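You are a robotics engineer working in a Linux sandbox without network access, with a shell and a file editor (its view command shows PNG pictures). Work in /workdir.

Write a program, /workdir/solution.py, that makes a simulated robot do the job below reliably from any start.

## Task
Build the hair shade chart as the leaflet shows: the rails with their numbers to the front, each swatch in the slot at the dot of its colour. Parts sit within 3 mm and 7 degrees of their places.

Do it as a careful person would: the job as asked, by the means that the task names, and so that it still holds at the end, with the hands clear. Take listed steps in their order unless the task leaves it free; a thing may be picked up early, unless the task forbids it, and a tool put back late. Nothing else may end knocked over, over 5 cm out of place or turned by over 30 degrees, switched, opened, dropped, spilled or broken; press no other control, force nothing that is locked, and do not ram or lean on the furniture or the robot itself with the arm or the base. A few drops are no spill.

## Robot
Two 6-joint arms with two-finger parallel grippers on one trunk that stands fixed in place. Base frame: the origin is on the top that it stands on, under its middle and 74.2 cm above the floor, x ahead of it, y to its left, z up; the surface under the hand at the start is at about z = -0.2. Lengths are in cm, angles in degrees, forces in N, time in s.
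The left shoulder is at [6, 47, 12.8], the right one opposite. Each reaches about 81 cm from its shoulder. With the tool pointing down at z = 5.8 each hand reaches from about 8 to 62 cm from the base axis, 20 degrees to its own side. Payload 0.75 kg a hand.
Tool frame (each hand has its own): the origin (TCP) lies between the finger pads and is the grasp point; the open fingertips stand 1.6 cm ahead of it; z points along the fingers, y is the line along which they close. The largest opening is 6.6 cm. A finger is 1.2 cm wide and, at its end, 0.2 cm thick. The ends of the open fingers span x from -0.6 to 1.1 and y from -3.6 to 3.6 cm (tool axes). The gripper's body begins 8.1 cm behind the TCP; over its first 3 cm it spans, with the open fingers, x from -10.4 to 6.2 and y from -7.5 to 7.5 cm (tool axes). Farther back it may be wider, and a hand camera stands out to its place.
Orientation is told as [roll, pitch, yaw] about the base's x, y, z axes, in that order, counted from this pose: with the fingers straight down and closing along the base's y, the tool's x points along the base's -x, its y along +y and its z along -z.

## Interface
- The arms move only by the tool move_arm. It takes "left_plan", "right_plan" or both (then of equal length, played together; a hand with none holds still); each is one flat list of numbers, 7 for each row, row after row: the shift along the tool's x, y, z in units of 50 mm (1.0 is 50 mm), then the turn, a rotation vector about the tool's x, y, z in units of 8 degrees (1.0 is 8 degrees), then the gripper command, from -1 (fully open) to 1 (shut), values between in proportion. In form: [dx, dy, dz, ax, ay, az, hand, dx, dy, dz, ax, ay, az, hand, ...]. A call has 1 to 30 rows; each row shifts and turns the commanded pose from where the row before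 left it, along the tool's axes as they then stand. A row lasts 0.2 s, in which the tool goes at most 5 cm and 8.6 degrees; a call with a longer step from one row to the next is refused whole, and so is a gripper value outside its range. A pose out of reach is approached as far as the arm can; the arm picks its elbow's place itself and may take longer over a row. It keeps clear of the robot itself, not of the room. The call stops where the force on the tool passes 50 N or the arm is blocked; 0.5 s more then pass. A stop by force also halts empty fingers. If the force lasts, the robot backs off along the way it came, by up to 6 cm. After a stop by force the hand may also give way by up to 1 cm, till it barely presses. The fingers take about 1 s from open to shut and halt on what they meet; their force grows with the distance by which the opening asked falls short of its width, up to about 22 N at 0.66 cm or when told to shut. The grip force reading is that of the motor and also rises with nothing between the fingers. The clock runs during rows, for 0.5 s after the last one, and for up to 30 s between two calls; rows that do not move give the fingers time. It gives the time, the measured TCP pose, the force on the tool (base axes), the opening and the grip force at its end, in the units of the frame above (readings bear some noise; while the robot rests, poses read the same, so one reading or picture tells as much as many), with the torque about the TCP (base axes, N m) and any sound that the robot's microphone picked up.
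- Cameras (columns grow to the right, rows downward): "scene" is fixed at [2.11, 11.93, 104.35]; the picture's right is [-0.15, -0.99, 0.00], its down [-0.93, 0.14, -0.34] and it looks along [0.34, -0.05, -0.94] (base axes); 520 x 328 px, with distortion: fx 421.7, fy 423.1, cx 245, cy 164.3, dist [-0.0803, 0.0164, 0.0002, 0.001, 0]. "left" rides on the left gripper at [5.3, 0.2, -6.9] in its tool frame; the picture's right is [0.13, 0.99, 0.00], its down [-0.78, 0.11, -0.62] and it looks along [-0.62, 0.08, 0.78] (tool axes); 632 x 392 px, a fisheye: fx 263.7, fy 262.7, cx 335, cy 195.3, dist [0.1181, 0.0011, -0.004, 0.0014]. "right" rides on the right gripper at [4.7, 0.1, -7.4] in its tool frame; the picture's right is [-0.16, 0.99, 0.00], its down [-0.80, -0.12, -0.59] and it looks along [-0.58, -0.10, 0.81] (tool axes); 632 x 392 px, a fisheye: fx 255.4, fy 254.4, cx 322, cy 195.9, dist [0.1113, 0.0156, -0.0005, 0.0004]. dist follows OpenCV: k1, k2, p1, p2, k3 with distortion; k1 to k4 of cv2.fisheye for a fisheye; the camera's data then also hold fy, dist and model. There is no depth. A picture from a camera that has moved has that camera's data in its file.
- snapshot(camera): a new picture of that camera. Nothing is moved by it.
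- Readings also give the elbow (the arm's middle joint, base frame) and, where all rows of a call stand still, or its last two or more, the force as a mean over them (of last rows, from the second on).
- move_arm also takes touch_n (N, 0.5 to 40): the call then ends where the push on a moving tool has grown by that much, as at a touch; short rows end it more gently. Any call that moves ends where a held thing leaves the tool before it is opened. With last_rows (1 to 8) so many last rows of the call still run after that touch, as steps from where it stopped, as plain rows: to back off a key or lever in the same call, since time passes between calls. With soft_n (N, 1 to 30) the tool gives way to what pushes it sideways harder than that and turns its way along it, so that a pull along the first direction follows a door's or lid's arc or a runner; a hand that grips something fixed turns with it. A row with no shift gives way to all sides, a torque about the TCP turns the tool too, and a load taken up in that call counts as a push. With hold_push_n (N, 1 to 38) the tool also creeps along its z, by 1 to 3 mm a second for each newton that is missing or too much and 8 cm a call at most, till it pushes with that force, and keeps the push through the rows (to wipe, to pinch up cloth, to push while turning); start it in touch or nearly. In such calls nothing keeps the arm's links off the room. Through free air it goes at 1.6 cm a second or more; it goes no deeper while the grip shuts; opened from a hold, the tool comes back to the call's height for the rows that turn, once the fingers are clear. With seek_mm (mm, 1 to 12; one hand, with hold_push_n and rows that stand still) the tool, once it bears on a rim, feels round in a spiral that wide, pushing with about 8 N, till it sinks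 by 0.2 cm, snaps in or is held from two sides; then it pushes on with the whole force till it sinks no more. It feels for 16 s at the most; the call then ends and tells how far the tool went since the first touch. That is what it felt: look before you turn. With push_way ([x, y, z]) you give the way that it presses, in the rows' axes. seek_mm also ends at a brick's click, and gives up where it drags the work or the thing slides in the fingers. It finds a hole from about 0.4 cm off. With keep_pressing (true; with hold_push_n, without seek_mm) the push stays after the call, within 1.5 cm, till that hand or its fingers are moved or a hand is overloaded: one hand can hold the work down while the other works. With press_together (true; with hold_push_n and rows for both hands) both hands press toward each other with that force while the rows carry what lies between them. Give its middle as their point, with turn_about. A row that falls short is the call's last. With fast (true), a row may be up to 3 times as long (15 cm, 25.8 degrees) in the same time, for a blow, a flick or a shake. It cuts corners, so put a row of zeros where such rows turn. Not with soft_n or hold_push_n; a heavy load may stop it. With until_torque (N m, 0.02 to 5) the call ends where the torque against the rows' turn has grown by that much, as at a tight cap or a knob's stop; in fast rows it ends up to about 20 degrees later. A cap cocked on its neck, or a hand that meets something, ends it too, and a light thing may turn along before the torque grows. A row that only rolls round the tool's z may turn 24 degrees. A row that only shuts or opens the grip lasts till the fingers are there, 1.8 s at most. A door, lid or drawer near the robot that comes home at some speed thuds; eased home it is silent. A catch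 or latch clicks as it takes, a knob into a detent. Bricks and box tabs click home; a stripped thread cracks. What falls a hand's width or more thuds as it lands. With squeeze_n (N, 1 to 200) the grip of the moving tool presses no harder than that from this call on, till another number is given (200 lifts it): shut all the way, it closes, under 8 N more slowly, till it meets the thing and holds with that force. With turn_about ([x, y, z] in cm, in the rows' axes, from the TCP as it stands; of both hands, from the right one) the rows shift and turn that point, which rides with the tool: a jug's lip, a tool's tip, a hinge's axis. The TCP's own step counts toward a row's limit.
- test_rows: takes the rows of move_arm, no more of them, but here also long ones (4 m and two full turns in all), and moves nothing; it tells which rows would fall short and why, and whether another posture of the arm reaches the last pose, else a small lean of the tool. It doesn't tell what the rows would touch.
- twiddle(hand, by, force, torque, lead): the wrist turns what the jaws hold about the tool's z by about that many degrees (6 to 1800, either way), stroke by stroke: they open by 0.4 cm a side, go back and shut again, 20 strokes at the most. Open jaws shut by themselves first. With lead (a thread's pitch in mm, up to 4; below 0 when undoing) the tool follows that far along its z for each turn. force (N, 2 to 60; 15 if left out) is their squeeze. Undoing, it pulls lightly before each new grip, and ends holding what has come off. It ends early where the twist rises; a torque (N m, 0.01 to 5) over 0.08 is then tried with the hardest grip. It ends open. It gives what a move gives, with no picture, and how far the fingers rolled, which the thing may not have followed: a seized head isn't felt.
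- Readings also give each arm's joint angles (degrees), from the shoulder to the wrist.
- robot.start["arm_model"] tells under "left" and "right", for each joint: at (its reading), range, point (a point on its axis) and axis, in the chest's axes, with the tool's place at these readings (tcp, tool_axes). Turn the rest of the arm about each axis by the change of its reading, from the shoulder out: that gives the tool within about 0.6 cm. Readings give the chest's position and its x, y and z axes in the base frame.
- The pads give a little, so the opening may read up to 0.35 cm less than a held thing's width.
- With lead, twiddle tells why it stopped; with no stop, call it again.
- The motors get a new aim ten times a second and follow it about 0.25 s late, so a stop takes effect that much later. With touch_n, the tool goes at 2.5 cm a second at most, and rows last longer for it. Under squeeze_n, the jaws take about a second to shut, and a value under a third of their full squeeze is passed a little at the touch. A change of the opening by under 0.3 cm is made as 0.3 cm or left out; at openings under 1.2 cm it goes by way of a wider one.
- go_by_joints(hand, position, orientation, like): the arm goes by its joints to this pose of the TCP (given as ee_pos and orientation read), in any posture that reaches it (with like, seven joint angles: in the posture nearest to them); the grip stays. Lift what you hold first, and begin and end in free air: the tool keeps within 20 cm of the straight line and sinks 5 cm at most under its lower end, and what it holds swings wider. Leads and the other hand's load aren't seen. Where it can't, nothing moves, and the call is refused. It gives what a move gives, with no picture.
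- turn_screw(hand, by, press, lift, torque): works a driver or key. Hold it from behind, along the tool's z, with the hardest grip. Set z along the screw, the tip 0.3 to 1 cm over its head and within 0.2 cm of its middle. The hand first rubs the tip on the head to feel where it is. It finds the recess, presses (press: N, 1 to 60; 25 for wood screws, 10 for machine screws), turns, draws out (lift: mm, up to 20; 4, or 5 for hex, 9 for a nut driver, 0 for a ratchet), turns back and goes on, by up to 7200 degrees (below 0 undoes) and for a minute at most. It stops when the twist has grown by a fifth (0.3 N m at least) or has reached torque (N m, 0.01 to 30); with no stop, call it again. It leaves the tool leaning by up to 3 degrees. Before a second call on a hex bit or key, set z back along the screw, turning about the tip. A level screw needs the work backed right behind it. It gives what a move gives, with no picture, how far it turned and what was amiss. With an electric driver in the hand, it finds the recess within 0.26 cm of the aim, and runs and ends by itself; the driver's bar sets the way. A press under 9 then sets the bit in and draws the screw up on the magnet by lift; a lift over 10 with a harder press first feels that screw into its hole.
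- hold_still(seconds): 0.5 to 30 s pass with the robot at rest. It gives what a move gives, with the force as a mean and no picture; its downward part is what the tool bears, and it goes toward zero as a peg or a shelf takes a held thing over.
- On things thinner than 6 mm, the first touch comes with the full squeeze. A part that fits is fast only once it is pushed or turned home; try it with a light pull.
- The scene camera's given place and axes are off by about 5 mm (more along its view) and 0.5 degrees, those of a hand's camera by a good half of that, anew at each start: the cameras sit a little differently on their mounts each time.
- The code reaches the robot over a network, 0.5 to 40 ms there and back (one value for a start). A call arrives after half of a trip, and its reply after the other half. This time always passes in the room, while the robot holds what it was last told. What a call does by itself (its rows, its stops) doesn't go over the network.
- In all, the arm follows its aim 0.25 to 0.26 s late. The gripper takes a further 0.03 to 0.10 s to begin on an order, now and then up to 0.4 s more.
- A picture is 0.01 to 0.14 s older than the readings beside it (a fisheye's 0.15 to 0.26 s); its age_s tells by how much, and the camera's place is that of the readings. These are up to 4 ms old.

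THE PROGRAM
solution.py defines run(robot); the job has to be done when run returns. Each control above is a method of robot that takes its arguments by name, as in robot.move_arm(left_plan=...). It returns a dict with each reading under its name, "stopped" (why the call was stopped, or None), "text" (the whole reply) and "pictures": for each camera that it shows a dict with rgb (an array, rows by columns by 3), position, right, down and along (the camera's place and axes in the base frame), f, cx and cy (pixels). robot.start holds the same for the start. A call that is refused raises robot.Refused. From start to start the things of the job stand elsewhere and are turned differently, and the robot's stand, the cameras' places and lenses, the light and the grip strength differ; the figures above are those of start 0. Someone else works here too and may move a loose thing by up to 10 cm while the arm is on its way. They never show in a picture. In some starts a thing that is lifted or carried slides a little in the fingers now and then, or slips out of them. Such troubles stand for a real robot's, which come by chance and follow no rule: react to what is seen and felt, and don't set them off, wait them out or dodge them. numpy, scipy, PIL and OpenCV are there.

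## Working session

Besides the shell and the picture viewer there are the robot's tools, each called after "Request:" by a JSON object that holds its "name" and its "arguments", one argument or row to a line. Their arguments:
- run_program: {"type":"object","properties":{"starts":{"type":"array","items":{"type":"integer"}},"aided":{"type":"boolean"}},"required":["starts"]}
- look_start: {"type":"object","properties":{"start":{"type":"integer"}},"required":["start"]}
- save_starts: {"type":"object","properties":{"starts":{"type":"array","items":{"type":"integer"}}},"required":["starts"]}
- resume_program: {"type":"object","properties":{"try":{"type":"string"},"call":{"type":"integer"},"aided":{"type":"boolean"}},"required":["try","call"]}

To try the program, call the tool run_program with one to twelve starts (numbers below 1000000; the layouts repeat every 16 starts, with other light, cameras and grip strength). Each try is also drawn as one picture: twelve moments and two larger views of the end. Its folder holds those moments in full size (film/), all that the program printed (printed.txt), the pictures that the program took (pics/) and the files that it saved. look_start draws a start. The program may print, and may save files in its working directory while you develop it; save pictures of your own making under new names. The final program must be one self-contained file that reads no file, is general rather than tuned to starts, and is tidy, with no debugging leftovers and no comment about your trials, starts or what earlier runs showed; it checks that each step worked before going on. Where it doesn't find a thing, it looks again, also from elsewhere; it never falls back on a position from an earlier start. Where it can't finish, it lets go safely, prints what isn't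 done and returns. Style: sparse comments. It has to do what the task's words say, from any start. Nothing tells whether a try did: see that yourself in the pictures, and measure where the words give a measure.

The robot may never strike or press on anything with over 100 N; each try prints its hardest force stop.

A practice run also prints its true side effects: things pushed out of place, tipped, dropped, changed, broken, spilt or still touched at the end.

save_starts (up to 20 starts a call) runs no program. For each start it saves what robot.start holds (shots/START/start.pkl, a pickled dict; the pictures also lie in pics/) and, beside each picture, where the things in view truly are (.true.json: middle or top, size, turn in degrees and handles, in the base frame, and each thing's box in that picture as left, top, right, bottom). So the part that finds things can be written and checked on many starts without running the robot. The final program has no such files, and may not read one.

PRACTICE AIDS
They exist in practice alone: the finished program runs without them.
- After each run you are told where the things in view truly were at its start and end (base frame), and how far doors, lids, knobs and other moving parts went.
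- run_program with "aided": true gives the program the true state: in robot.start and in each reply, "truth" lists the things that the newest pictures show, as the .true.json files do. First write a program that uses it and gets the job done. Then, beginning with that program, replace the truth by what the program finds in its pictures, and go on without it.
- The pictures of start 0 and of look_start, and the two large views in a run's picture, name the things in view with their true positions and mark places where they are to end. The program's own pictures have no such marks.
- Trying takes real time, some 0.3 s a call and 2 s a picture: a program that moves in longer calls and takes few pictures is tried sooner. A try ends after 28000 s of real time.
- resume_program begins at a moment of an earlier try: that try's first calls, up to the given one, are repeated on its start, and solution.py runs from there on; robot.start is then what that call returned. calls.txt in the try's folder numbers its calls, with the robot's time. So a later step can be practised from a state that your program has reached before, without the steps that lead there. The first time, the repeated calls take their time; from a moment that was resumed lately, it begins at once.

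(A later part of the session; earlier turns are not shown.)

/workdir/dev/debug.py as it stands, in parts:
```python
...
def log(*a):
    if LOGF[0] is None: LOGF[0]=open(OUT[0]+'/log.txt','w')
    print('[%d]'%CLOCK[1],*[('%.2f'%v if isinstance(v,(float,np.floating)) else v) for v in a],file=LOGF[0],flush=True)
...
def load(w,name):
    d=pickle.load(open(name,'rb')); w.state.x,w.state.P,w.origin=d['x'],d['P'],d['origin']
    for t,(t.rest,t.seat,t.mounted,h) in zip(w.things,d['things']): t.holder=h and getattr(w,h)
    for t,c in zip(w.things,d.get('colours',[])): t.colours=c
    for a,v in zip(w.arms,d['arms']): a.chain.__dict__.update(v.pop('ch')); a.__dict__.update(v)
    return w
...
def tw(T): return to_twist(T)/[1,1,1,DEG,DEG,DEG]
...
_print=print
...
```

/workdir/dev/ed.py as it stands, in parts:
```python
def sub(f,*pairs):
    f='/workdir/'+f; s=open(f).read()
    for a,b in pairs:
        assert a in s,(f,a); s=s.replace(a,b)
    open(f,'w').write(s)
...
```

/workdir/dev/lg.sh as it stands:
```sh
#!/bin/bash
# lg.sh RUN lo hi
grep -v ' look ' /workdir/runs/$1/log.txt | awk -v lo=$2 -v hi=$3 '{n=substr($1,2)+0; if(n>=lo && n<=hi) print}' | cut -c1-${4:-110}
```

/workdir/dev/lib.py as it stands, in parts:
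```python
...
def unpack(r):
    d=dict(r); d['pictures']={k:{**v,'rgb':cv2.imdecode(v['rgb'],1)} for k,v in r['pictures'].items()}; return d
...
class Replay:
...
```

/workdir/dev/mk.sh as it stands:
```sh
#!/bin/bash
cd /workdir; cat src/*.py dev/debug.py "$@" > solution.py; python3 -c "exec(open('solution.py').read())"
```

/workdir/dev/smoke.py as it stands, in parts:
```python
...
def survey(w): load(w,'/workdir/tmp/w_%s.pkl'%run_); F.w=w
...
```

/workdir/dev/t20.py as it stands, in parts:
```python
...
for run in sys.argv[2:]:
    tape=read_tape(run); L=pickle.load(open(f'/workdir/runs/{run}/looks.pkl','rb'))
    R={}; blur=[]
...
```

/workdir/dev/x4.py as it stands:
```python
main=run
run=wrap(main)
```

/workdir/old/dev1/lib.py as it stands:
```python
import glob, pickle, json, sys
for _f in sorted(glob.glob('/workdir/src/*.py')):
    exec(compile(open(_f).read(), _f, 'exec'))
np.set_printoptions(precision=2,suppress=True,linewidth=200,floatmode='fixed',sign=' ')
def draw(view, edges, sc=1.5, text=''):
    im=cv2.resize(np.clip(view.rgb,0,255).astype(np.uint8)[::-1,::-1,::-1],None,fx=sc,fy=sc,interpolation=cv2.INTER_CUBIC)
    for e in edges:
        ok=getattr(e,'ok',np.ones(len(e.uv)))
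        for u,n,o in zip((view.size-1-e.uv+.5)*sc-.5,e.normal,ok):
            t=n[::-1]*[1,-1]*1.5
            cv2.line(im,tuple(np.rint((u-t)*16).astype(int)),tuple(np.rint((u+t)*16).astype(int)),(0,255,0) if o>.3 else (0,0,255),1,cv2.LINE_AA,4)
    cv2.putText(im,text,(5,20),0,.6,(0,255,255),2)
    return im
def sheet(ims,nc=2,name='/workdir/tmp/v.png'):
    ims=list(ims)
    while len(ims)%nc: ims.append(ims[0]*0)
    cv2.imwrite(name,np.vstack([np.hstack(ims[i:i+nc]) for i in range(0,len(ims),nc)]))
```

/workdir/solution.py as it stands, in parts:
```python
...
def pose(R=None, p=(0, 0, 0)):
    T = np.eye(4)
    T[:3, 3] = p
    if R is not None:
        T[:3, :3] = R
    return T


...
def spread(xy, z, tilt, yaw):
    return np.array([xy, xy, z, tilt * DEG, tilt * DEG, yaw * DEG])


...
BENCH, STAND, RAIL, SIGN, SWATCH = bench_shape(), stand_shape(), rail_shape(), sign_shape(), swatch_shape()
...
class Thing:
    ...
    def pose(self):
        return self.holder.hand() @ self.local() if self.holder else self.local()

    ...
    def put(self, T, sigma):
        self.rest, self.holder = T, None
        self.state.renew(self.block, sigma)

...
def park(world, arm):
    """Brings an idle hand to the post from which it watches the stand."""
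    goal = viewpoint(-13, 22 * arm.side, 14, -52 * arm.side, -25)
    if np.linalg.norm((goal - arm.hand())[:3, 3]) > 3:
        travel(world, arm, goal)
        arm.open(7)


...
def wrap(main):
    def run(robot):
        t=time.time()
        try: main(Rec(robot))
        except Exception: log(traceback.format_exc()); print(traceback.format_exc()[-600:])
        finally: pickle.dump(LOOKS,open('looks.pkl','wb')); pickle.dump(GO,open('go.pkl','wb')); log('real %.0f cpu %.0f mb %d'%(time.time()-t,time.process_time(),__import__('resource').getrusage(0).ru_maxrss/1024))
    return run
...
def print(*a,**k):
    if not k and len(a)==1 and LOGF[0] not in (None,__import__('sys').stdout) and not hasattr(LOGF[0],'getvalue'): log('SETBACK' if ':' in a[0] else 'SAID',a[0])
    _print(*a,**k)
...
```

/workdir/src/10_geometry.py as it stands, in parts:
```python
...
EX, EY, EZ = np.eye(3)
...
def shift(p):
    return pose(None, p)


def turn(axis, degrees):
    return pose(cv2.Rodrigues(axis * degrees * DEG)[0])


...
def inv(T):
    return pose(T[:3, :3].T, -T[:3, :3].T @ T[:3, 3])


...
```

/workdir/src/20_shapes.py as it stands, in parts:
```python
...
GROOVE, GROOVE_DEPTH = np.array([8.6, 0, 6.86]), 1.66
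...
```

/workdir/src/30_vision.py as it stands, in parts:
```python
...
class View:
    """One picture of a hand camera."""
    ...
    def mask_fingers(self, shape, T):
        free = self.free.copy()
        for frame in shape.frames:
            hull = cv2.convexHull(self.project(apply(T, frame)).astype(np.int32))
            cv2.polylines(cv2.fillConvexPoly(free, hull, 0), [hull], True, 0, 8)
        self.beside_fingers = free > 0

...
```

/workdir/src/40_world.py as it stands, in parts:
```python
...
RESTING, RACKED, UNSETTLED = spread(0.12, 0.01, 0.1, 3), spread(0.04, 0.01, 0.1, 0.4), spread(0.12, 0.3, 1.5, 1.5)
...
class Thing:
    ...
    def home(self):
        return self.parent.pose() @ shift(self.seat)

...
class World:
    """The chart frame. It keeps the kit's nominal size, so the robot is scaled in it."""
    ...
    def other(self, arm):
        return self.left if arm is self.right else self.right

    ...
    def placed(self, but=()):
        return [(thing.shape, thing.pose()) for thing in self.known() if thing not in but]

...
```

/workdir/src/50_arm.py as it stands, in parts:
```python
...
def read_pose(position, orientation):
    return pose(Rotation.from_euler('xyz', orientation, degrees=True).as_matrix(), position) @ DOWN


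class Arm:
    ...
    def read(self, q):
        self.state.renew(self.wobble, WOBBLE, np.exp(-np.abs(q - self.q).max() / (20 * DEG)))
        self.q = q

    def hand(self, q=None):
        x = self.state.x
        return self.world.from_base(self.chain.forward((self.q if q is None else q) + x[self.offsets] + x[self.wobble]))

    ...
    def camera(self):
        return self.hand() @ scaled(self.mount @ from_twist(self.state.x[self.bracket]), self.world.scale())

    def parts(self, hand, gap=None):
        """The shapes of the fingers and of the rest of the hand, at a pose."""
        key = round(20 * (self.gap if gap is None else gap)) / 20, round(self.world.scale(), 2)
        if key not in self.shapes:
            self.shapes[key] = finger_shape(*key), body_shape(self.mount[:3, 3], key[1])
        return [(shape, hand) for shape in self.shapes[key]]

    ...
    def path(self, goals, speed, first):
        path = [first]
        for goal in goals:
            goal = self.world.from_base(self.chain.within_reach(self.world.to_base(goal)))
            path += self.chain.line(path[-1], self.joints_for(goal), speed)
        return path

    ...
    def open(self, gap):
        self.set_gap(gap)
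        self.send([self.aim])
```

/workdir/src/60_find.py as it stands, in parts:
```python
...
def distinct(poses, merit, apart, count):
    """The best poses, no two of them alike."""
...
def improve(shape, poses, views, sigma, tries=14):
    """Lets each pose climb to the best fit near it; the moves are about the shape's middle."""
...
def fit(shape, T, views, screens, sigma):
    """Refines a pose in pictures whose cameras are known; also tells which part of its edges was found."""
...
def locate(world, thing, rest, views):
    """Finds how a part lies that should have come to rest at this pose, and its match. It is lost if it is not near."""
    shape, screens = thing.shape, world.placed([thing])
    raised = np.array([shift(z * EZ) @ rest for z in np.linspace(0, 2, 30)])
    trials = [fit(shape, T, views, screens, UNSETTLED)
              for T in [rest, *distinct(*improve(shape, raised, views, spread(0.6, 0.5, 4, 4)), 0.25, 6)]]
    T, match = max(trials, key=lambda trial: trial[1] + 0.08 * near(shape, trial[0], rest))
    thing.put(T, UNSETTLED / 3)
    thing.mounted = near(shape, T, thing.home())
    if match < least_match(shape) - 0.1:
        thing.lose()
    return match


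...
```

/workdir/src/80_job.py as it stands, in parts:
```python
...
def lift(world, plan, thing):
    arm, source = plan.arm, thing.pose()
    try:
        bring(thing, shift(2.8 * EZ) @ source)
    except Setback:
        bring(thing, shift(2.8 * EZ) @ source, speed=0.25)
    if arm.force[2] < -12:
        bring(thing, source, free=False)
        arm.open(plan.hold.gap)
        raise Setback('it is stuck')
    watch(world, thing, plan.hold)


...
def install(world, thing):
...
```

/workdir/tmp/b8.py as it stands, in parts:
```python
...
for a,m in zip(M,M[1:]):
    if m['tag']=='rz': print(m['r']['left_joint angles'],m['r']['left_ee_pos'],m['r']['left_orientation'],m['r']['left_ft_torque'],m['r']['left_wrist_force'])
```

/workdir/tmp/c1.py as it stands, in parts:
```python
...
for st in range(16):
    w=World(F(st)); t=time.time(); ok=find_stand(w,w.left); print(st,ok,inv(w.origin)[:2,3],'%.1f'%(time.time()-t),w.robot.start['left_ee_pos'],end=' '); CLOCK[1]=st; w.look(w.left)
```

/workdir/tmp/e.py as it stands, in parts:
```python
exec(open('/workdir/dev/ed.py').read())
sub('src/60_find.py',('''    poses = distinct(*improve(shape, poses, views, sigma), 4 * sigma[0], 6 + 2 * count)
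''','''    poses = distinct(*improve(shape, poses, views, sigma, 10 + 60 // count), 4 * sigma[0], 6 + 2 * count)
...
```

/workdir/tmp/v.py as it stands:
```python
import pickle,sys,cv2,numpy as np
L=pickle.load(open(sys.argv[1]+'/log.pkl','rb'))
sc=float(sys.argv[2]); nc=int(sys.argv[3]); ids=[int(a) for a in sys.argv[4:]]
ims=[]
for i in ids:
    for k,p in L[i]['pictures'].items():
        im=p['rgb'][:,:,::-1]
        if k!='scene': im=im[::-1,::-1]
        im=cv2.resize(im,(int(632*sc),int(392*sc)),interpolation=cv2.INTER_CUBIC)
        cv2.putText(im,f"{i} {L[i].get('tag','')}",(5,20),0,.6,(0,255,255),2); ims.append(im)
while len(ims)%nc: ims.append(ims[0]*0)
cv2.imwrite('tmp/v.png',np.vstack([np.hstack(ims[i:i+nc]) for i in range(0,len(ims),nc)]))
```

```bash
cd /workdir && cat dev/sum.py && python3 dev/sum.py 024
```

```text
# sum.py RUNPREFIX : one line a start: attempts for each carry
import sys,glob,re
for d in sorted(glob.glob('/workdir/runs/%s*'%sys.argv[1]),key=lambda s:(s.split('_start')[0],int(s.split('start')[-1]))):
    out='';real=''
    try: L=open(d+'/log.txt').read().split('\n')
    except OSError: continue
    for l in L:
        w=l.split()
        if len(w)<2: continue
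        if w[1]=='=====': out+=' '+w[2][:3]+('>' if 'spot' in l else '')
        elif w[1]=='OUT': out+='x%s'%(w[0] if not out.endswith(('x',']')) else '')
        elif w[1]=='REPLY': out+='!'
        elif w[1]=='SETBACK': out+='{%s %s}'%(w[0],' '.join(w[2:]))
        elif w[1]=='real': real=' '.join(w)
    print(d.split('/')[-1],out,real)
024_start140  hea nat war coo pur blu tea gre gre red ora yel pin cre bla bro gol bei whi [443] real 1373 cpu 68 mb 500
024_start141  hea nat war coo blu> blu pur> pur tea gre gre red orax[319] yel pin cre bla bro gol bei whi [508] real 1467 cpu 71 mb 489
024_start142  hea natx[77] war coo pur> pur blux[195] tea gre gre red ora yel pin cre bla bro gol bei whi [492] real 1554 cpu 71 mb 525
024_start143  hea nat war coo pur blu tea gre gre red ora yel pin cre bla bro gol bei whi [463] real 1506 cpu 69 mb 511
024_start144  hea nat warx[109] coo tea> tea blu> blu pur> pur gre gre ora> ora red> red yel pinx[426] crex[454]x bla> bla bro gol bei whi [614] real 1873 cpu 84 mb 501
024_start145  hea nat warx[106] coo tea> tea blu> blu pur> pur gre gre ora> ora red> red yel pin cre blax[466] bro gol bei whi [576] real 1729 cpu 81 mb 520
024_start146  hea hea nat war coo pur> pur blu tea> tea gre gre red ora yel pin cre bla bro gol bei whix[515] [540] real 1717 cpu 78 mb 539
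024_start147  heax[57] nat war coo pur blu tea grex[234]x gre red ora yel pin cre bla bro gol bei whi [497] real 1535 cpu 70 mb 492
```

View /workdir/runs/024_start145/film.png

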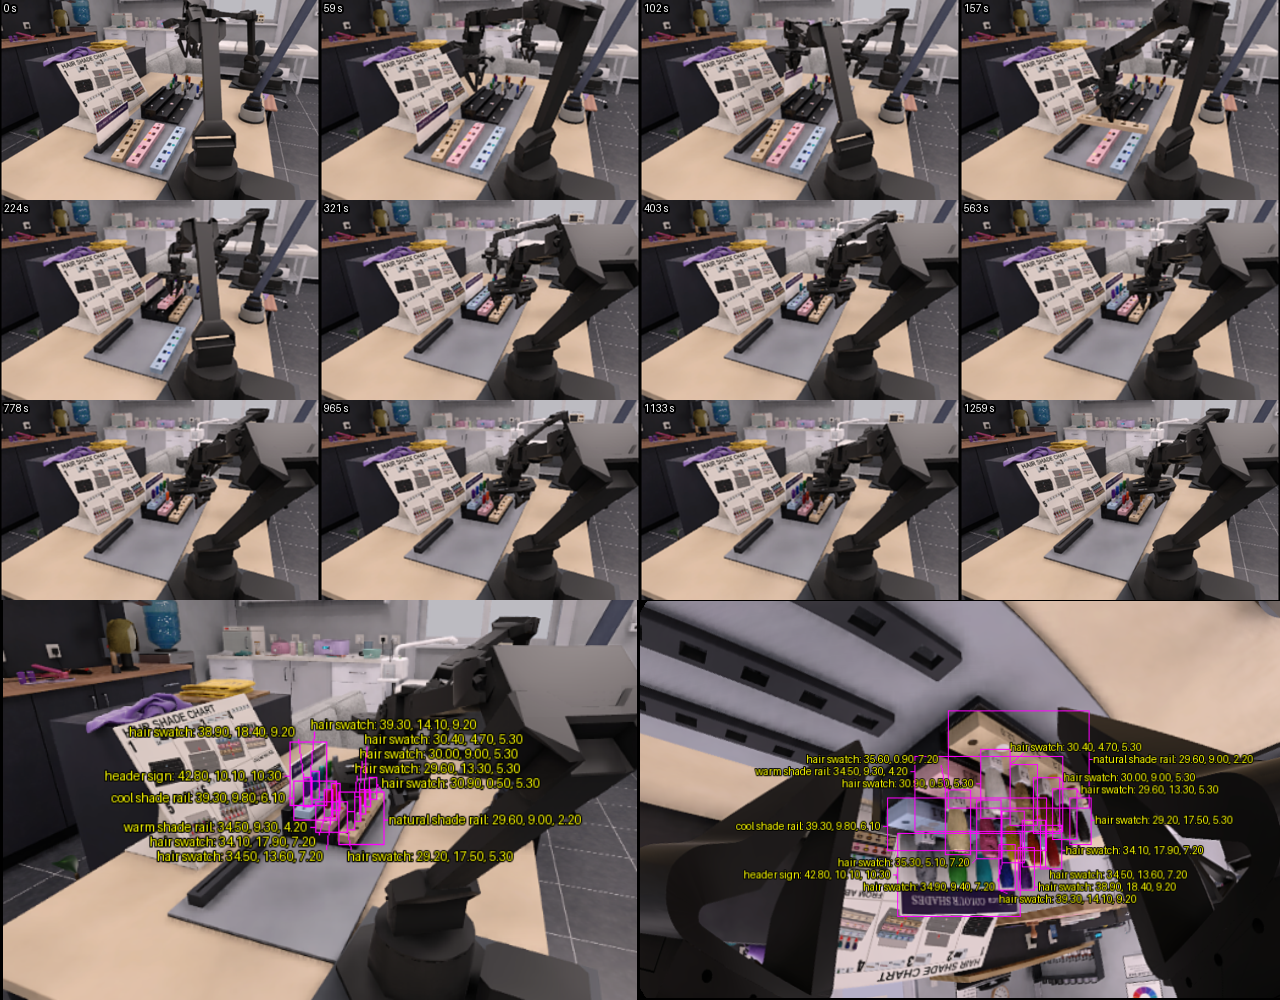

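```bash
cd /workdir && bash dev/lg.sh 024_start146 35 90 220; ls runs/024_start146 | head -20; cat dev/v.py
```

```text
[37]   go [ 0.03  0.11  0.02] [1.0, -1.1, 1.3]
[38]   go [ 0.04 -0.07  0.08] [0.3, -0.5, 1.6]
[39]   go [-0.08  0.02 -0.09] [0.4, -0.5, 0.9]
[42]   go [-0.03  0.02 -0.21] [0.6, 0.6, -2.8]
[43] watch 0.45 0.84 [-0.02 -0.07  0.13 -0.11  0.17 -0.11]
[44]   air  [-0.14  0.82  1.38] [-0.01  0.77  2.82] [-4.0, 4.4, -2.7]
[46] watch 0.45 0.87 [-0.01 -0.20 -0.09 -1.36 -0.64 -0.07]
[47]   air  [ 0.10  0.61  0.67] [ 0.05  0.57  2.01] [-3.4, 3.1, -2.3]
[48]   air  [ 0.15  0.74  0.42] [ 0.10  0.69  1.85] [-0.5, -1.2, -0.1]
[49]   air  [-0.04  0.65  0.22] [-0.05  0.61  1.58] [0.6, -1.7, -0.4]
[51]   push [ 0.06 -0.06 -0.84] [ 0.10 -0.11  0.60] [2.8, -3.8, -0.8] [0.03, 0.0, 0.03]
[53] watch 0.45 0.60 [ 0.00  0.23  0.05 -0.77 -0.27 -0.40]
[54]   push [ 0.20  0.10 -0.76] [ 0.12  0.04  0.75] [4.4, -3.5, 0.4] [0.17, 0.12, -0.04]
[56] watch 0.45 0.82 [ 0.01  0.06 -0.04 -0.50 -0.25 -0.69]
[58]   push [ 0.04 -0.00 -1.52] [ 0.07 -0.00 -1.41] [4.9, -5.5, -1.0] [-0.01, -0.06, -0.13]
[60] watch 0.45 0.89 [ 0.02 -0.07 -0.09 -0.64 -1.21 -0.46]
[60] IN
[62]   go [ 0.03  0.04  0.19] [-4.4, 3.2, -1.4]
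[64] placed header AWAY 0.46 [ 1.19  0.55 -0.01  0.24 -3.56 -0.02] alt 0.82 [ 1.19  0.55 -0.01] st [ 0.03  0.02  0.04]
[64] ===== header sign left c0.8 [0.0, 0.0, 8.7] w0.5 sp2.0 lean 25 cam 1 roll 0 
[67]   go [ 0.10  0.03  0.12] [2.4, -2.9, 0.3]
[68]   go [ 0.05 -0.04 -0.11] [0.9, -0.5, 0.1]
[69]   go [ 0.00  0.01  0.09] [1.6, -0.7, 1.5]
[72]   air  [ 0.57  0.46  0.79] [ 0.66  0.46  1.06] [-0.2, 0.9, -3.8]
[73] watch 0.45 0.66 [ 0.07 -0.04  0.13 -0.14  0.81 -0.65]
[74]   air  [ 0.24  0.81  1.40] [ 0.23  0.76  2.68] [-4.5, 4.1, -3.7]
[76] watch 0.45 0.78 [ 0.04 -0.30  0.21  0.77  0.20 -0.39]
[77]   air  [ 0.10  0.77  0.37] [-0.00  0.70  1.96] [3.6, -4.1, 0.0]
[78]   air  [-0.04  0.60  0.48] [-0.10  0.55  1.84] [3.5, -5.0, 0.3]
[79]   air  [-0.16  0.86  0.23] [-0.13  0.81  1.65] [-1.6, 0.8, -2.2]
[80]   air  [ 0.13  0.46  0.42] [ 0.11  0.42  1.66] [-3.5, 4.7, -3.2]
[82]   push [ 0.17  0.21 -0.72] [ 0.24  0.15  0.83] [3.0, -1.8, 1.9] [0.18, 0.14, 0.0]
[84] watch 0.45 0.73 [ 0.02 -0.12  0.20  0.52  0.71 -0.76]
[85]   push [ 0.16  0.22 -1.00] [ 0.21  0.15  0.60] [3.7, -2.6, 1.4] [0.2, 0.1, -0.05]
[87] watch 0.45 0.85 [ 0.02 -0.18 -0.10  0.45  0.08 -0.82]
[88]   push [ 0.05  0.00 -0.95] [ 0.12 -0.05  0.56] [3.4, -4.8, 0.2] [0.06, 0.03, 0.02]
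[90] watch 0.45 0.77 [ 0.01 -0.25  0.06  2.47  0.46 -0.74]
calls.txt
film
film.png
go.pkl
log.txt
looks.pkl
pics
printed.txt
solution.py
tape.pkl
v0005.jpg
v0007.jpg
v0009.jpg
v0011.jpg
v0013.jpg
v0015.jpg
v0018.jpg
v0020.jpg
v0022.jpg
v0024.jpg
import sys,cv2,numpy as np
d=sys.argv[1]; d=d if '/' in d else 'runs/'+d; mode=sys.argv[2]; nc=int(sys.argv[3])
ims=[cv2.imread('/workdir/%s/v%04d.jpg'%(d,int(i))) for i in sys.argv[4:]]
if mode=='c':
    for im in ims: im[150:175,270:400]=im[:25,:130]
    ims=[im[150:,270:690] for im in ims]
else: ims=[cv2.resize(im,None,fx=float(mode),fy=float(mode),interpolation=cv2.INTER_AREA) for im in ims]
while len(ims)%nc: ims.append(ims[0]*0)
cv2.imwrite('/workdir/tmp/v.png',np.vstack([np.hstack(ims[i:i+nc]) for i in range(0,len(ims),nc)]))
```

```bash
cd /workdir && python3 dev/v.py 024_start146 0.7 2 59 60 63 64 66 71; bash dev/lg.sh 024_start146 90 105 220
```

```text
[90] watch 0.45 0.77 [ 0.01 -0.25  0.06  2.47  0.46 -0.74]
[92]   push [-0.02  0.17 -1.55] [ 0.08  0.17 -1.54] [4.3, -3.2, 0.3] [0.04, 0.0, 0.01]
[94] watch 0.45 0.89 [ 0.01 -0.35 -0.21  1.12 -0.69 -0.27]
[94] IN
[96]   go [ 0.09  0.00  0.09] [-0.6, 0.2, -1.9]
[98] placed header HOME 0.78 [ 0.10 -0.07 -0.04  0.01 -0.32  0.12] alt 0.75 [-1.02 -0.48  0.05] st [ 0.05  0.02  0.04]
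[98] ===== natural rail left c-0.5 [-1.1, 0.0, 0.8] w1.7 sp0.8 lean 0 cam 1 roll 0 
[102]   go [-0.14 -0.01 -0.02] [1.0, 0.8, 1.3]
[103]   go [-0.06 -0.07 -0.02] [0.3, -0.3, 1.4]
[104]   go [ 0.07  0.04  0.07] [0.4, -0.5, 2.2]
```

View /workdir/tmp/v.png

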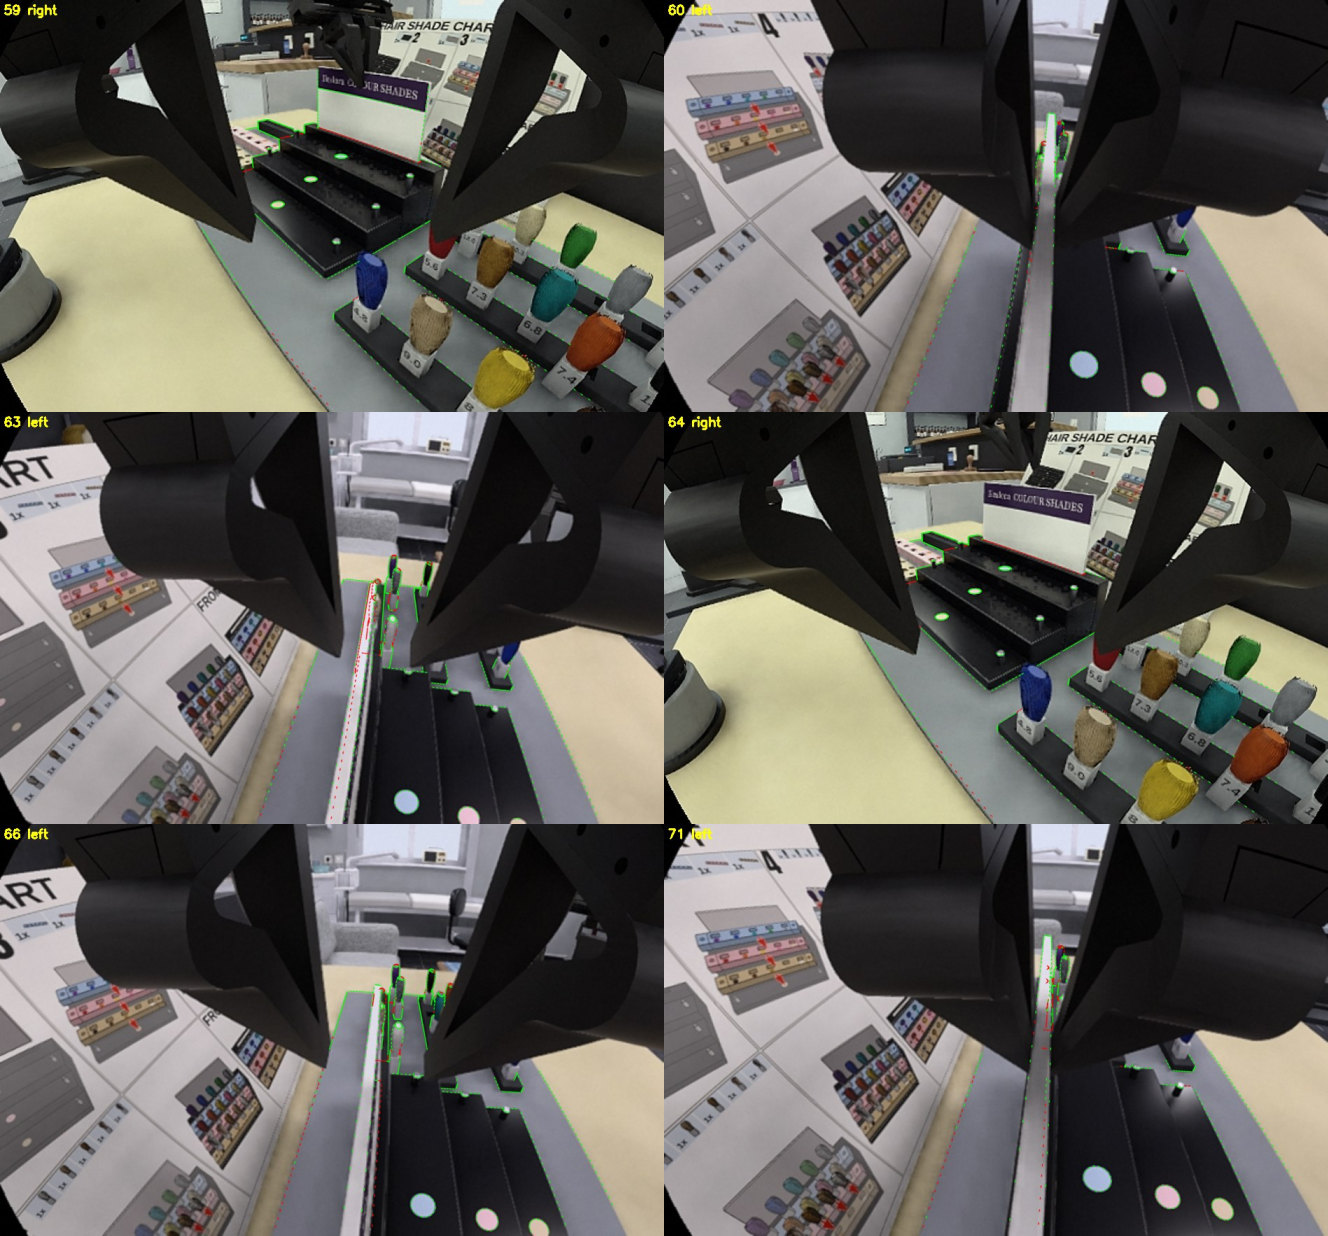

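```bash
cd /workdir && cat dev/lib.py; cat dev/t22.py; cat dev/ed.py; ls runs/024_start146/w*.pkl | head -5; ls dev; df -h /workdir | tail -1
```

```text
import glob, pickle, json, sys
for _f in sorted(glob.glob('/workdir/src/*.py'))+['/workdir/dev/debug.py']:
    exec(compile(open(_f).read(), _f, 'exec'))
OUT[0]='/workdir/tmp/out'; os.makedirs(OUT[0],exist_ok=True); LOGF[0]=sys.stdout
time.sleep=lambda s:None
def unpack(r):
    d=dict(r); d['pictures']={k:{**v,'rgb':cv2.imdecode(v['rgb'],1)} for k,v in r['pictures'].items()}; return d
def read_tape(run):
    f=open(f'/workdir/runs/{run}/tape.pkl','rb'); out=[]
    try:
        while True: out.append(pickle.load(f))
    except Exception: return out[0] if isinstance(out[0],list) else out
class Replay:
    class Refused(Exception): pass
    def __init__(s,run): s.tape=read_tape(run); s.start=unpack(s.tape[0][2]); s.i=0; s.last=s.start
    def __getattr__(s,n):
        def f(**k):
            while s.i+1<len(s.tape) and s.tape[s.i+1][0]!='snapshot': s.i+=1; s.last=s.tape[s.i][2]
            if n!='snapshot': return s.last
            s.i+=1; CLOCK[1]=s.i; return unpack(s.tape[s.i][2])
        return f
def sheet(ims,nc=2,name='/workdir/tmp/v.png'):
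    ims=list(ims)
    while len(ims)%nc: ims.append(ims[0]*0)
    cv2.imwrite(name,np.vstack([np.hstack(ims[i:i+nc]) for i in range(0,len(ims),nc)]))
import io
RUNS=['008_start0','008_start1','008_start2','008_start3','008_start8','009_start5','009_start7','009_start12','009_start15']
def truths(rep):
    d={}
    for n,k,r in rep.tape:
        t=r.get('truth')
        if t is None: continue
        yield n,t
def moves(run,name):
    """(call, kind, nrows, cmd joints, read joints, rotated?, force) for each move of an arm."""
    rep=Replay(run); ch=Chain(rep.start,name); aim=None; out=[]
    for i,(n,k,r) in enumerate(rep.tape):
        if n=='go_by_joints' and k['hand']==name: aim=read_pose(k['position'],k['orientation']); rows=np.ones((1,7))
        elif n=='move_arm' and name+'_plan' in k and aim is not None:
            rows=np.array(k[name+'_plan']).reshape(-1,7)
            for x in rows: aim=aim@from_twist(np.r_[x[:3]*5,x[3:6]*8*DEG])
        else: continue
        T=read_pose(r[name+'_ee_pos'],r[name+'_orientation'])
        if r['stopped']: aim=None; continue
        out.append((i,len(rows),ch.inverse(aim)/DEG,ch.inverse(T)/DEG,bool(np.abs(rows[:,3:6]).max()>0),np.array(r[name+'_wrist_force'])))
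    return out
def at_call(run,ck,n):
    """World from checkpoint ck, with the replay set so that the next snapshot is call n."""
    rep=Replay(run); w=load(World(rep),'/workdir/runs/%s/w%d.pkl'%(run,ck))
    for nme,k,r in rep.tape[ck+1:n]:
        for a in w.arms:
            if a.name+'_plan' in k: a.note(r)
    rep.i=n-1
    return w
class Done(Exception): pass
def swatch_views(run):
    global find
    keep=find; got=[]
    def f(w,kind,views,lo,hi):
        if kind[0].shape is SWATCH: got.extend([views,lo,hi]); raise Done
        return True
    find=f; old=LOGF[0]; LOGF[0]=io.StringIO(); w=World(Replay(run))
    try: survey(w)
    except Done: pass
    find=keep; LOGF[0]=old
    return w,*got
# t22.py RUN CALL name : replays a search
exec(open('/workdir/dev/lib.py').read())
run_,ck=sys.argv[1],int(sys.argv[2])
w=at_call(run_,ck,ck+1); os.chdir('/workdir/tmp/out')
l=[l for l in open('/workdir/runs/%s/log.txt'%run_) if l.startswith('[%d] SEARCH'%ck)][0]
t=[t for t in w.things if t.name in l][0]; t.last=np.array(l.split('[')[-1].strip(']\n').split(),float)
def _as(r,*a): _print('scan cpu %.0f'%time.process_time(),*['\n   %.2f %s'%(m,tw(T)) for T,m in r[:3]])
around('scan',None,_as); LOGF[0]=io.StringIO()
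around('gone',None,lambda r,*a:_print('gone',[t.name for t in r]))
n=[0]
def _bt(*a):
    n[0]+=1
    if n[0]>1: raise Done
around('tour',_bt)
try: search(w,t); _print('FOUND',tw(t.pose()),pstr(plan_step(w,t)))
except Done: _print('not found')
def sub(f,*pairs):
    f='/workdir/'+f; s=open(f).read()
    for a,b in pairs:
        assert a in s,(f,a); s=s.replace(a,b)
    open(f,'w').write(s)
def span(f,a,b,new):
    f='/workdir/'+f; s=open(f).read(); i=s.index(a); j=s.index(b,i) if b else len(s)
    open(f,'w').write(s[:i]+new+s[j:])
runs/024_start146/w123.pkl
runs/024_start146/w147.pkl
runs/024_start146/w168.pkl
runs/024_start146/w188.pkl
runs/024_start146/w209.pkl
ba.py
ba_par.py
crop.py
debug.py
ed.py
hist.py
lg.sh
lib.py
mem.py
mk.sh
retrack.py
smoke.py
sum.py
t1.py
t10.py
t11.py
t12.py
t13.py
t14.py
t15.py
t16.py
t17.py
t18.py
t19.py
t2.py
t20.py
t21.py
t22.py
t23.py
t3.py
t4.py
t5.py
t6.py
t7.py
t8.py
t9.py
tr.py
v.py
x1.py
x2.py
x3.py
x4.py
x5.py
x6.py
/dev/vda        252G   11G   72G  13% /
```

```bash
cd /workdir && cat > dev/t24.py <<'EOF'
# t24.py NAME PREFIXES : replays the check after a release
exec(open('/workdir/dev/lib.py').read())
import re
name=sys.argv[1]
for pre in sys.argv[2:]:
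  for d in sorted(glob.glob('/workdir/runs/%s*'%pre)):
    run_=d.split('/')[-1]
    L=[l for l in open(d+'/log.txt') if ' placed '+name in l]
    if not L: continue
    rep=Replay(run_); looks=pickle.load(open(d+'/looks.pkl','rb'))
    for l in L:
        n=int(l[1:l.index(']')])
        if not os.path.exists(d+'/w%d.pkl'%n): continue
        w=load(World(rep),d+'/w%d.pkl'%n); t=[t for t in w.things if t.name.startswith(name)][0]
        views=[]
        for i in (n-1,n):
            lk=looks[i]; arm=getattr(w,lk['arm']); v=View(unpack(rep.tape[i][2])['pictures'][arm.name]); v.camera=lk['camera']
            v.mask_fingers(*arm.parts(inv(arm.camera())@arm.hand())[0]); o=w.other(arm)
            v.screens=arm.parts(arm.hand())[:1]+o.parts(o.hand()); views.append(v)
        rest=t.home(); scr=w.placed([t]); out=''
        for lean in (-3,0,3):
            T,m=fit(t.shape,rest@turn(EY,lean),views,scr,UNSETTLED); x=tw(inv(rest)@T)
            out+=' | %.2f x%5.2f z%5.2f l%5.1f'%(m,x[0],x[2],x[4])
        _print(run_,n,l.split()[3:5],out,'alt',l.split('alt')[1].split('st')[0])
EOF
export OMP_NUM_THREADS=1; python3 dev/t24.py header 024 019 018
```

```text
024_start140 65 ['HOME', '0.79']  | 0.53 x-0.06 z 0.09 l -3.0 | 0.79 x 0.11 z-0.05 l -0.1 | 0.38 x 0.05 z-0.08 l  1.6 alt  0.73 [ 0.07 -1.22 -0.04] 
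024_start141 66 ['HOME', '0.83']  | 0.65 x-0.00 z 0.07 l -3.0 | 0.83 x 0.11 z-0.04 l -0.2 | 0.41 x-0.05 z-0.09 l  2.1 alt  0.57 [ 0.57  0.32  1.56] 
024_start142 59 ['HOME', '0.50']  | 0.49 x 0.01 z 0.17 l -3.1 | 0.50 x 0.32 z 0.05 l -1.6 | 0.85 x-0.01 z-0.01 l  3.1 alt  0.66 [ 1.59  0.43  0.01] 
024_start143 71 ['HOME', '0.83']  | 0.51 x 0.01 z 0.07 l -2.6 | 0.83 x 0.06 z-0.04 l -0.0 | 0.43 x-0.03 z-0.09 l  2.3 alt  0.78 [ 0.93  0.41 -0.01] 
024_start144 66 ['HOME', '0.62']  | 0.65 x 0.00 z 0.12 l -1.6 | 0.63 x 0.23 z 0.08 l -1.7 | 0.85 x 0.04 z-0.01 l  2.5 alt  0.65 [ 1.03  0.36  0.15] 
024_start145 61 ['HOME', '0.79']  | 0.52 x-0.07 z 0.06 l -1.9 | 0.80 x 0.05 z-0.03 l -0.0 | 0.39 x-0.17 z-0.11 l  4.5 alt  0.74 [-0.88 -0.61  0.03] 
024_start146 64 ['AWAY', '0.46']  | 0.56 x 0.07 z 0.17 l -3.0 | 0.47 x 0.07 z 0.01 l  0.5 | 0.79 x 0.05 z-0.04 l  2.6 alt  0.82 [ 1.19  0.55 -0.01] 
024_start146 98 ['HOME', '0.78']  | 0.48 x 0.26 z 0.08 l -4.2 | 0.78 x 0.02 z-0.03 l  0.2 | 0.46 x 0.10 z-0.12 l  2.3 alt  0.75 [-1.02 -0.48  0.05] 
024_start147 83 ['HOME', '0.58']  | 0.61 x 0.08 z 0.16 l -3.2 | 0.58 x 0.29 z 0.03 l -1.0 | 0.82 x 0.11 z-0.02 l  2.0 alt  0.75 [ 0.98  0.27 -0.01] 
019_start104 61 ['HOME', '0.55']  | 0.53 x 0.07 z 0.16 l -2.8 | 0.55 x 0.11 z 0.04 l -0.6 | 0.82 x-0.04 z-0.03 l  3.4 alt  0.65 [-1.10 -0.15  0.03] 
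019_start105 62 ['HOME', '0.86']  | 0.50 x-0.05 z 0.11 l -2.5 | 0.86 x 0.03 z-0.00 l -0.3 | 0.49 x-0.23 z-0.06 l  4.3 alt  0.54 [-0.89 -0.22  0.04] 
019_start106 61 ['HOME', '0.81']  | 0.54 x 0.19 z 0.08 l -3.8 | 0.81 x 0.03 z-0.03 l  0.3 | 0.40 x 0.16 z-0.05 l  0.2 alt  0.65 [ 0.02 -0.19  0.20] 
019_start107 65 ['HOME', '0.40']  | 0.81 x 0.08 z-0.00 l -3.1 | 0.40 x-0.08 z-0.11 l -0.2 | 0.34 x-0.29 z-0.23 l  4.6 alt  0.60 [-0.63 -0.78 -0.01] 
019_start108 67 ['HOME', '0.76']  | 0.52 x-0.01 z 0.12 l -2.7 | 0.76 x-0.02 z-0.02 l  0.7 | 0.41 x 0.05 z-0.11 l  2.5 alt  0.66 [-0.97 -0.02  0.06] 
019_start110 61 ['HOME', '0.81']  | 0.52 x 0.09 z 0.11 l -3.6 | 0.81 x-0.04 z-0.00 l  0.3 | 0.42 x-0.00 z-0.10 l  2.5 alt  0.49 [-0.82  0.13  0.03] 
019_start111 68 ['HOME', '0.82']  | 0.58 x 0.11 z 0.06 l -3.1 | 0.82 x 0.10 z-0.03 l -0.2 | 0.42 x-0.14 z-0.11 l  3.9 alt  0.60 [ 0.02 -0.08  1.75] 
019_start112 79 ['HOME', '0.85']  | 0.52 x-0.02 z 0.08 l -2.6 | 0.85 x 0.13 z-0.03 l -0.3 | 0.42 x 0.11 z-0.12 l  2.6 alt  0.68 [-0.96 -0.50 -0.03] 
018_start100 76 ['HOME', '0.37']  | 0.78 x 0.03 z 0.01 l -2.2 | 0.38 x-0.11 z-0.14 l  1.3 | 0.36 x-0.32 z-0.14 l  3.7 alt  0.62 [-0.04  0.09  1.73] 
018_start101 63 ['HOME', '0.62']  | 0.48 x 0.08 z 0.19 l -3.6 | 0.62 x 0.16 z 0.06 l -0.7 | 0.86 x 0.03 z-0.01 l  3.1 alt  0.58 [ 0.64  0.35  1.55] 
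018_start102 63 ['HOME', '0.55']  | 0.64 x 0.09 z 0.13 l -3.3 | 0.55 x 0.28 z-0.00 l -0.8 | 0.86 x-0.02 z-0.02 l  2.9 alt  0.59 [-0.75 -0.68  0.17] 
018_start103 69 ['HOME', '0.76']  | 0.61 x 0.17 z 0.13 l -3.9 | 0.79 x 0.05 z-0.03 l -0.1 | 0.41 x-0.05 z-0.13 l  3.6 alt  0.62 [-0.06 -0.11  1.69] Traceback (most recent call last):
  File "/workdir/dev/t24.py", line 10, in <module>
    rep=Replay(run_); looks=pickle.load(open(d+'/looks.pkl','rb'))
  File "<string>", line 15, in __init__
  File "<string>", line 9, in read_tape
FileNotFoundError: [Errno 2] No such file or directory: '/workdir/runs/018_start104/tape.pkl'
```

```bash
cd /workdir && cat > dev/t25.py <<'EOF'
# sign pose and hand movement at the release
exec(open('/workdir/dev/lib.py').read())
for pre in sys.argv[1:]:
  for d in sorted(glob.glob('/workdir/runs/%s*'%pre)):
    run_=d.split('/')[-1]
    if not os.path.exists(d+'/tape.pkl') or not os.path.exists(d+'/looks.pkl'): continue
    L=[l for l in open(d+'/log.txt') if ' placed header' in l]
    F=[l for l in open(d+'/log.txt') if ' final header' in l]
    rep=Replay(run_); looks=pickle.load(open(d+'/looks.pkl','rb'))
    for l in L:
        n=int(l[1:l.index(']')]); lk=looks[n-4]
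        home=lk['things']['stand'][0]@shift(GROOVE-GROOVE_DEPTH*EZ); T=lk['things']['header sign'][0]
        P=[read_pose(rep.tape[i][2]['left_ee_pos'],rep.tape[i][2]['left_orientation']) for i in (n-6,n-3,n-2)]
        _print(run_,n,tw(inv(home)@T),'open',(P[1]-P[0])[:3,3],'rise',(P[2]-P[1])[:3,3],rep.tape[n-6][2]['left_wrist_force'],rep.tape[n-3][2]['left_wrist_force'],F[-1].split('[')[2].split(']')[0] if F else '')
EOF
export OMP_NUM_THREADS=1; python3 dev/t25.py 024 019 018
```

```text
024_start140 65 [ 0.07 -0.01 -0.04 -1.13 -0.75 -0.04] open [-0.04  0.11 -0.10] rise [ 0.02  0.14  3.25] [3.9, -4.0, -2.0] [1.0, -0.6, -1.1]  0.02 -0.03  0.05 -0.38 -0.53 -0.65
024_start141 66 [ 0.05  0.09  0.19  0.38 -0.96 -0.31] open [-0.01  0.00  0.14] rise [-0.05 -0.05  3.59] [5.3, -3.9, -0.5] [2.7, -2.9, -0.6]  0.11  0.01  0.01  0.06 -0.54  0.17
024_start142 59 [ 0.06 -0.02  0.09  0.12 -0.14  0.26] open [-0.01 -0.01  0.01] rise [ 0.04  0.08  3.26] [4.5, -3.6, -0.2] [-0.7, 0.5, -0.1] -0.03  0.08 -0.00 -0.01  3.42 -0.05
024_start143 71 [ 0.09  0.13  0.31  0.05 -1.44 -0.11] open [ 0.07 -0.03  0.04] rise [ 0.18  0.00  3.58] [3.5, -3.0, 2.9] [2.4, -4.4, 0.1]  0.05  0.06  0.02 -0.08 -0.47 -0.31
024_start144 66 [ 0.09  0.11  0.17 -0.10 -0.56 -0.09] open [ 0.02  0.04 -0.01] rise [-0.13  0.05  3.23] [3.2, -3.6, 0.8] [2.3, -2.6, -0.1]  0.04  0.09  0.01 -0.17  2.86 -0.26
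024_start145 61 [ 0.18 -0.20  0.14  0.28 -0.76  0.04] open [-0.03  0.02  0.04] rise [-0.08  0.11  3.39] [4.5, -4.4, 0.0] [3.7, -3.3, 0.8]  0.04 -0.02 -0.00 -0.00 -0.21  0.02
024_start146 64 [ 0.21 -0.14  0.13  0.26 -1.23  0.06] open [-0.07 -0.02  0.17] rise [ 0.01  0.04  3.65] [4.9, -5.5, -1.0] [3.8, -3.7, 1.2]  0.01  0.01 -0.02  0.07  0.06  0.27
024_start146 98 [ 0.18 -0.11 -0.16 -1.16 -1.27  0.07] open [-0.05  0.02  0.18] rise [ 0.07  0.01  3.55] [4.3, -3.2, 0.3] [2.4, -2.4, -0.3]  0.01  0.01 -0.02  0.07  0.06  0.27
024_start147 83 [ 0.11  0.07  0.02 -0.55 -0.41 -0.22] open [-0.08  0.20 -0.33] rise [-0.02  0.13  2.69] [1.5, -3.2, 0.7] [1.7, -0.5, 0.1] -0.00  0.01 -0.02  0.00  3.33  0.09
019_start104 61 [-0.03 -0.02  0.10  0.15  0.24  0.14] open [-0.05  0.02  0.14] rise [-0.09  0.04  3.58] [3.8, -4.5, 0.6] [4.4, -3.8, 0.7]  0.04  0.10 -0.01  0.05  3.08  0.26
019_start105 62 [ 0.11 -0.01  0.21 -0.03 -0.51 -0.19] open [-0.05  0.08  0.01] rise [-0.17  0.11  3.41] [3.3, -4.9, 0.2] [4.1, -4.2, -0.2] -0.01  0.04  0.03 -0.08 -0.51 -0.23
019_start106 61 [-0.00  0.25  0.08  0.30 -0.15 -0.10] open [-0.05  0.04 -0.02] rise [ 0.17  0.00  3.22] [2.4, -2.1, 0.1] [2.0, -2.1, -1.4]  0.01  0.02  0.03 -0.17 -0.30 -0.24
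019_start107 65 [ 0.12  0.37  0.17 -0.26 -0.72 -0.46] open [-0.13  0.12 -0.08] rise [ 0.15 -0.01  3.52] [2.0, -1.7, -0.7] [0.0, -1.0, -1.2]  0.12 -0.03 -0.02 -0.07 -3.41 -0.10
019_start108 67 [ 0.11  0.06  0.05  0.10 -0.18 -0.20] open [-0.13 -0.07  0.00] rise [ 0.03 -0.04  3.13] [0.8, 0.2, -1.0] [3.7, -4.5, 0.9] -0.04 -0.02 -0.02 -0.04  0.36 -0.11
019_start110 61 [-0.09 -0.03  0.09 -0.33  0.11  0.00] open [ 0.00  0.01  0.01] rise [-0.05  0.00  3.32] [3.6, -3.5, -1.3] [0.5, -0.1, 0.1] -0.07  0.06  0.02 -0.13  0.05 -0.29
019_start111 68 [ 0.02  0.03  0.17  0.42 -0.42 -0.33] open [ 0.29  0.22  0.00] rise [ 0.08  0.06  3.32] [3.5, -4.7, 1.0] [3.5, -4.4, 0.8]  0.02 -0.07  0.03 -0.13 -0.39 -0.22
019_start112 79 [ 0.14  0.15  0.12  0.08 -1.36 -0.07] open [-0.15  0.11 -0.01] rise [ 0.05  0.06  3.40] [3.9, -3.6, 0.9] [0.3, -0.7, -0.9]  0.07 -0.03  0.01  0.02 -0.29  0.22
018_start100 76 [-0.04 -0.09  0.36 -0.38  0.06 -0.70] open [ 0.01  0.02  0.01] rise [ 0.12 -0.14  3.65] [4.7, -5.3, -0.3] [2.0, -3.7, 0.2]  0.09 -0.09  0.01 -0.16 -3.27 -0.27
018_start101 63 [ 0.00 -0.27  0.17 -0.54 -0.02 -0.36] open [-0.05 -0.02  0.01] rise [-0.05 -0.04  3.81] [4.0, -3.4, 0.0] [2.8, -3.0, 0.3]  0.03 -0.04 -0.03 -0.07  3.23 -0.05
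018_start102 63 [-0.01 -0.07  0.20 -0.53  0.10 -0.62] open [ 0.07  0.05  0.03] rise [ 0.05 -0.07  3.57] [3.1, -3.2, -1.2] [2.6, -3.8, 0.8]  0.06 -0.04 -0.02  0.06  2.27  0.00
018_start103 69 [ 0.08  0.16 -0.01 -0.49 -0.42 -0.11] open [-0.15  0.14 -0.46] rise [-0.07  0.10  2.72] [3.8, -6.6, 2.9] [3.8, -4.9, 0.8]  0.18  0.03 -0.01 -0.07 -0.93 -0.10
018_start105 63 [ 0.06  0.08  0.12  0.17 -1.14 -0.25] open [-0.01  0.00  0.00] rise [-0.06  0.05  3.51] [1.9, -2.7, -1.2] [5.4, -4.5, 1.4]  0.13 -0.07  0.01 -0.12 -0.93 -0.15
018_start106 82 [ 0.13  0.28  0.32 -1.68 -0.02 -0.07] open [ 0.02 -0.14  0.02] rise [ 0.10  0.03  3.90] [-2.6, 1.6, -1.1] [1.3, -0.5, 0.7]  0.09  0.12  0.02 -0.01 -0.74 -0.09
018_start107 69 [ 0.02  0.17  0.04  0.16 -0.92 -0.27] open [ 0.00  0.05 -0.02] rise [ 0.13 -0.01  3.18] [2.5, -3.6, -0.4] [2.7, -2.6, 0.6]  0.14 -0.04 -0.03 -0.01 -3.57 -0.04
018_start108 63 [ 0.10 -0.06  0.26 -0.12 -0.53 -0.18] open [ 0.00  0.00 -0.01] rise [ 0.00  0.09  3.53] [3.8, -7.2, 1.1] [3.3, -4.7, 0.7]  0.07 -0.00 -0.02 -0.11 -0.28 -0.29
018_start109 69 [-0.01  0.22  0.10 -0.66 -0.58 -0.34] open [ 0.01  0.05  0.30] rise [ 0.00  0.05  3.62] [3.3, -5.0, -0.4] [4.4, -4.9, 0.7]  0.15 -0.03  0.01  0.07 -3.73  0.05
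```

```bash
cd /workdir && python3 - <<'EOF'
exec(open('dev/ed.py').read())
sub('src/60_find.py',("""    trials = [fit(shape, T, views, screens, UNSETTLED)
              for T in [rest, *distinct(*improve(shape, raised, views, spread(0.6, 0.5, 4, 4)), 0.25, 6)]]
""","""    seated = [rest @ turn(EY, lean) for lean in ((0, 3, -3) if shape is SIGN else (0,))]
    trials = [fit(shape, T, views, screens, UNSETTLED)
              for T in [*seated, *distinct(*improve(shape, raised, views, spread(0.6, 0.5, 4, 4)), 0.25, 6)]]
"""))
sub('src/80_job.py',("""    arm.open(plan.hold.gap)
    thing.put(rest, UNSETTLED)
""","""    if thing is world.sign:
        arm.open(plan.hold.width + 0.3)  # it rocks to rest between the fingers and does not tip in its groove
    arm.open(plan.hold.gap)
    thing.put(rest, UNSETTLED)
"""))
EOF
cat > dev/x7.py <<'EOF'
def main(robot):
    w=World(robot); survey(w); out=[]
    for i in range(5):
        w.sign.mounted=False
        install(w,w.sign)
        out.append(round(float(tw(inv(w.sign.home())@w.sign.pose())[4]),1) if w.sign.mounted else None)
    park(w,w.left); print('leans %s'%out)
run=wrap(main)
EOF
bash dev/mk.sh dev/x7.py && python3 dev/smoke.py dev/x4.py 008_start1 | tail -1; tail -3 solution.py
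```

```text
The chart is complete.
        out.append(round(float(tw(inv(w.sign.home())@w.sign.pose())[4]),1) if w.sign.mounted else None)
    park(w,w.left); print('leans %s'%out)
run=wrap(main)
```

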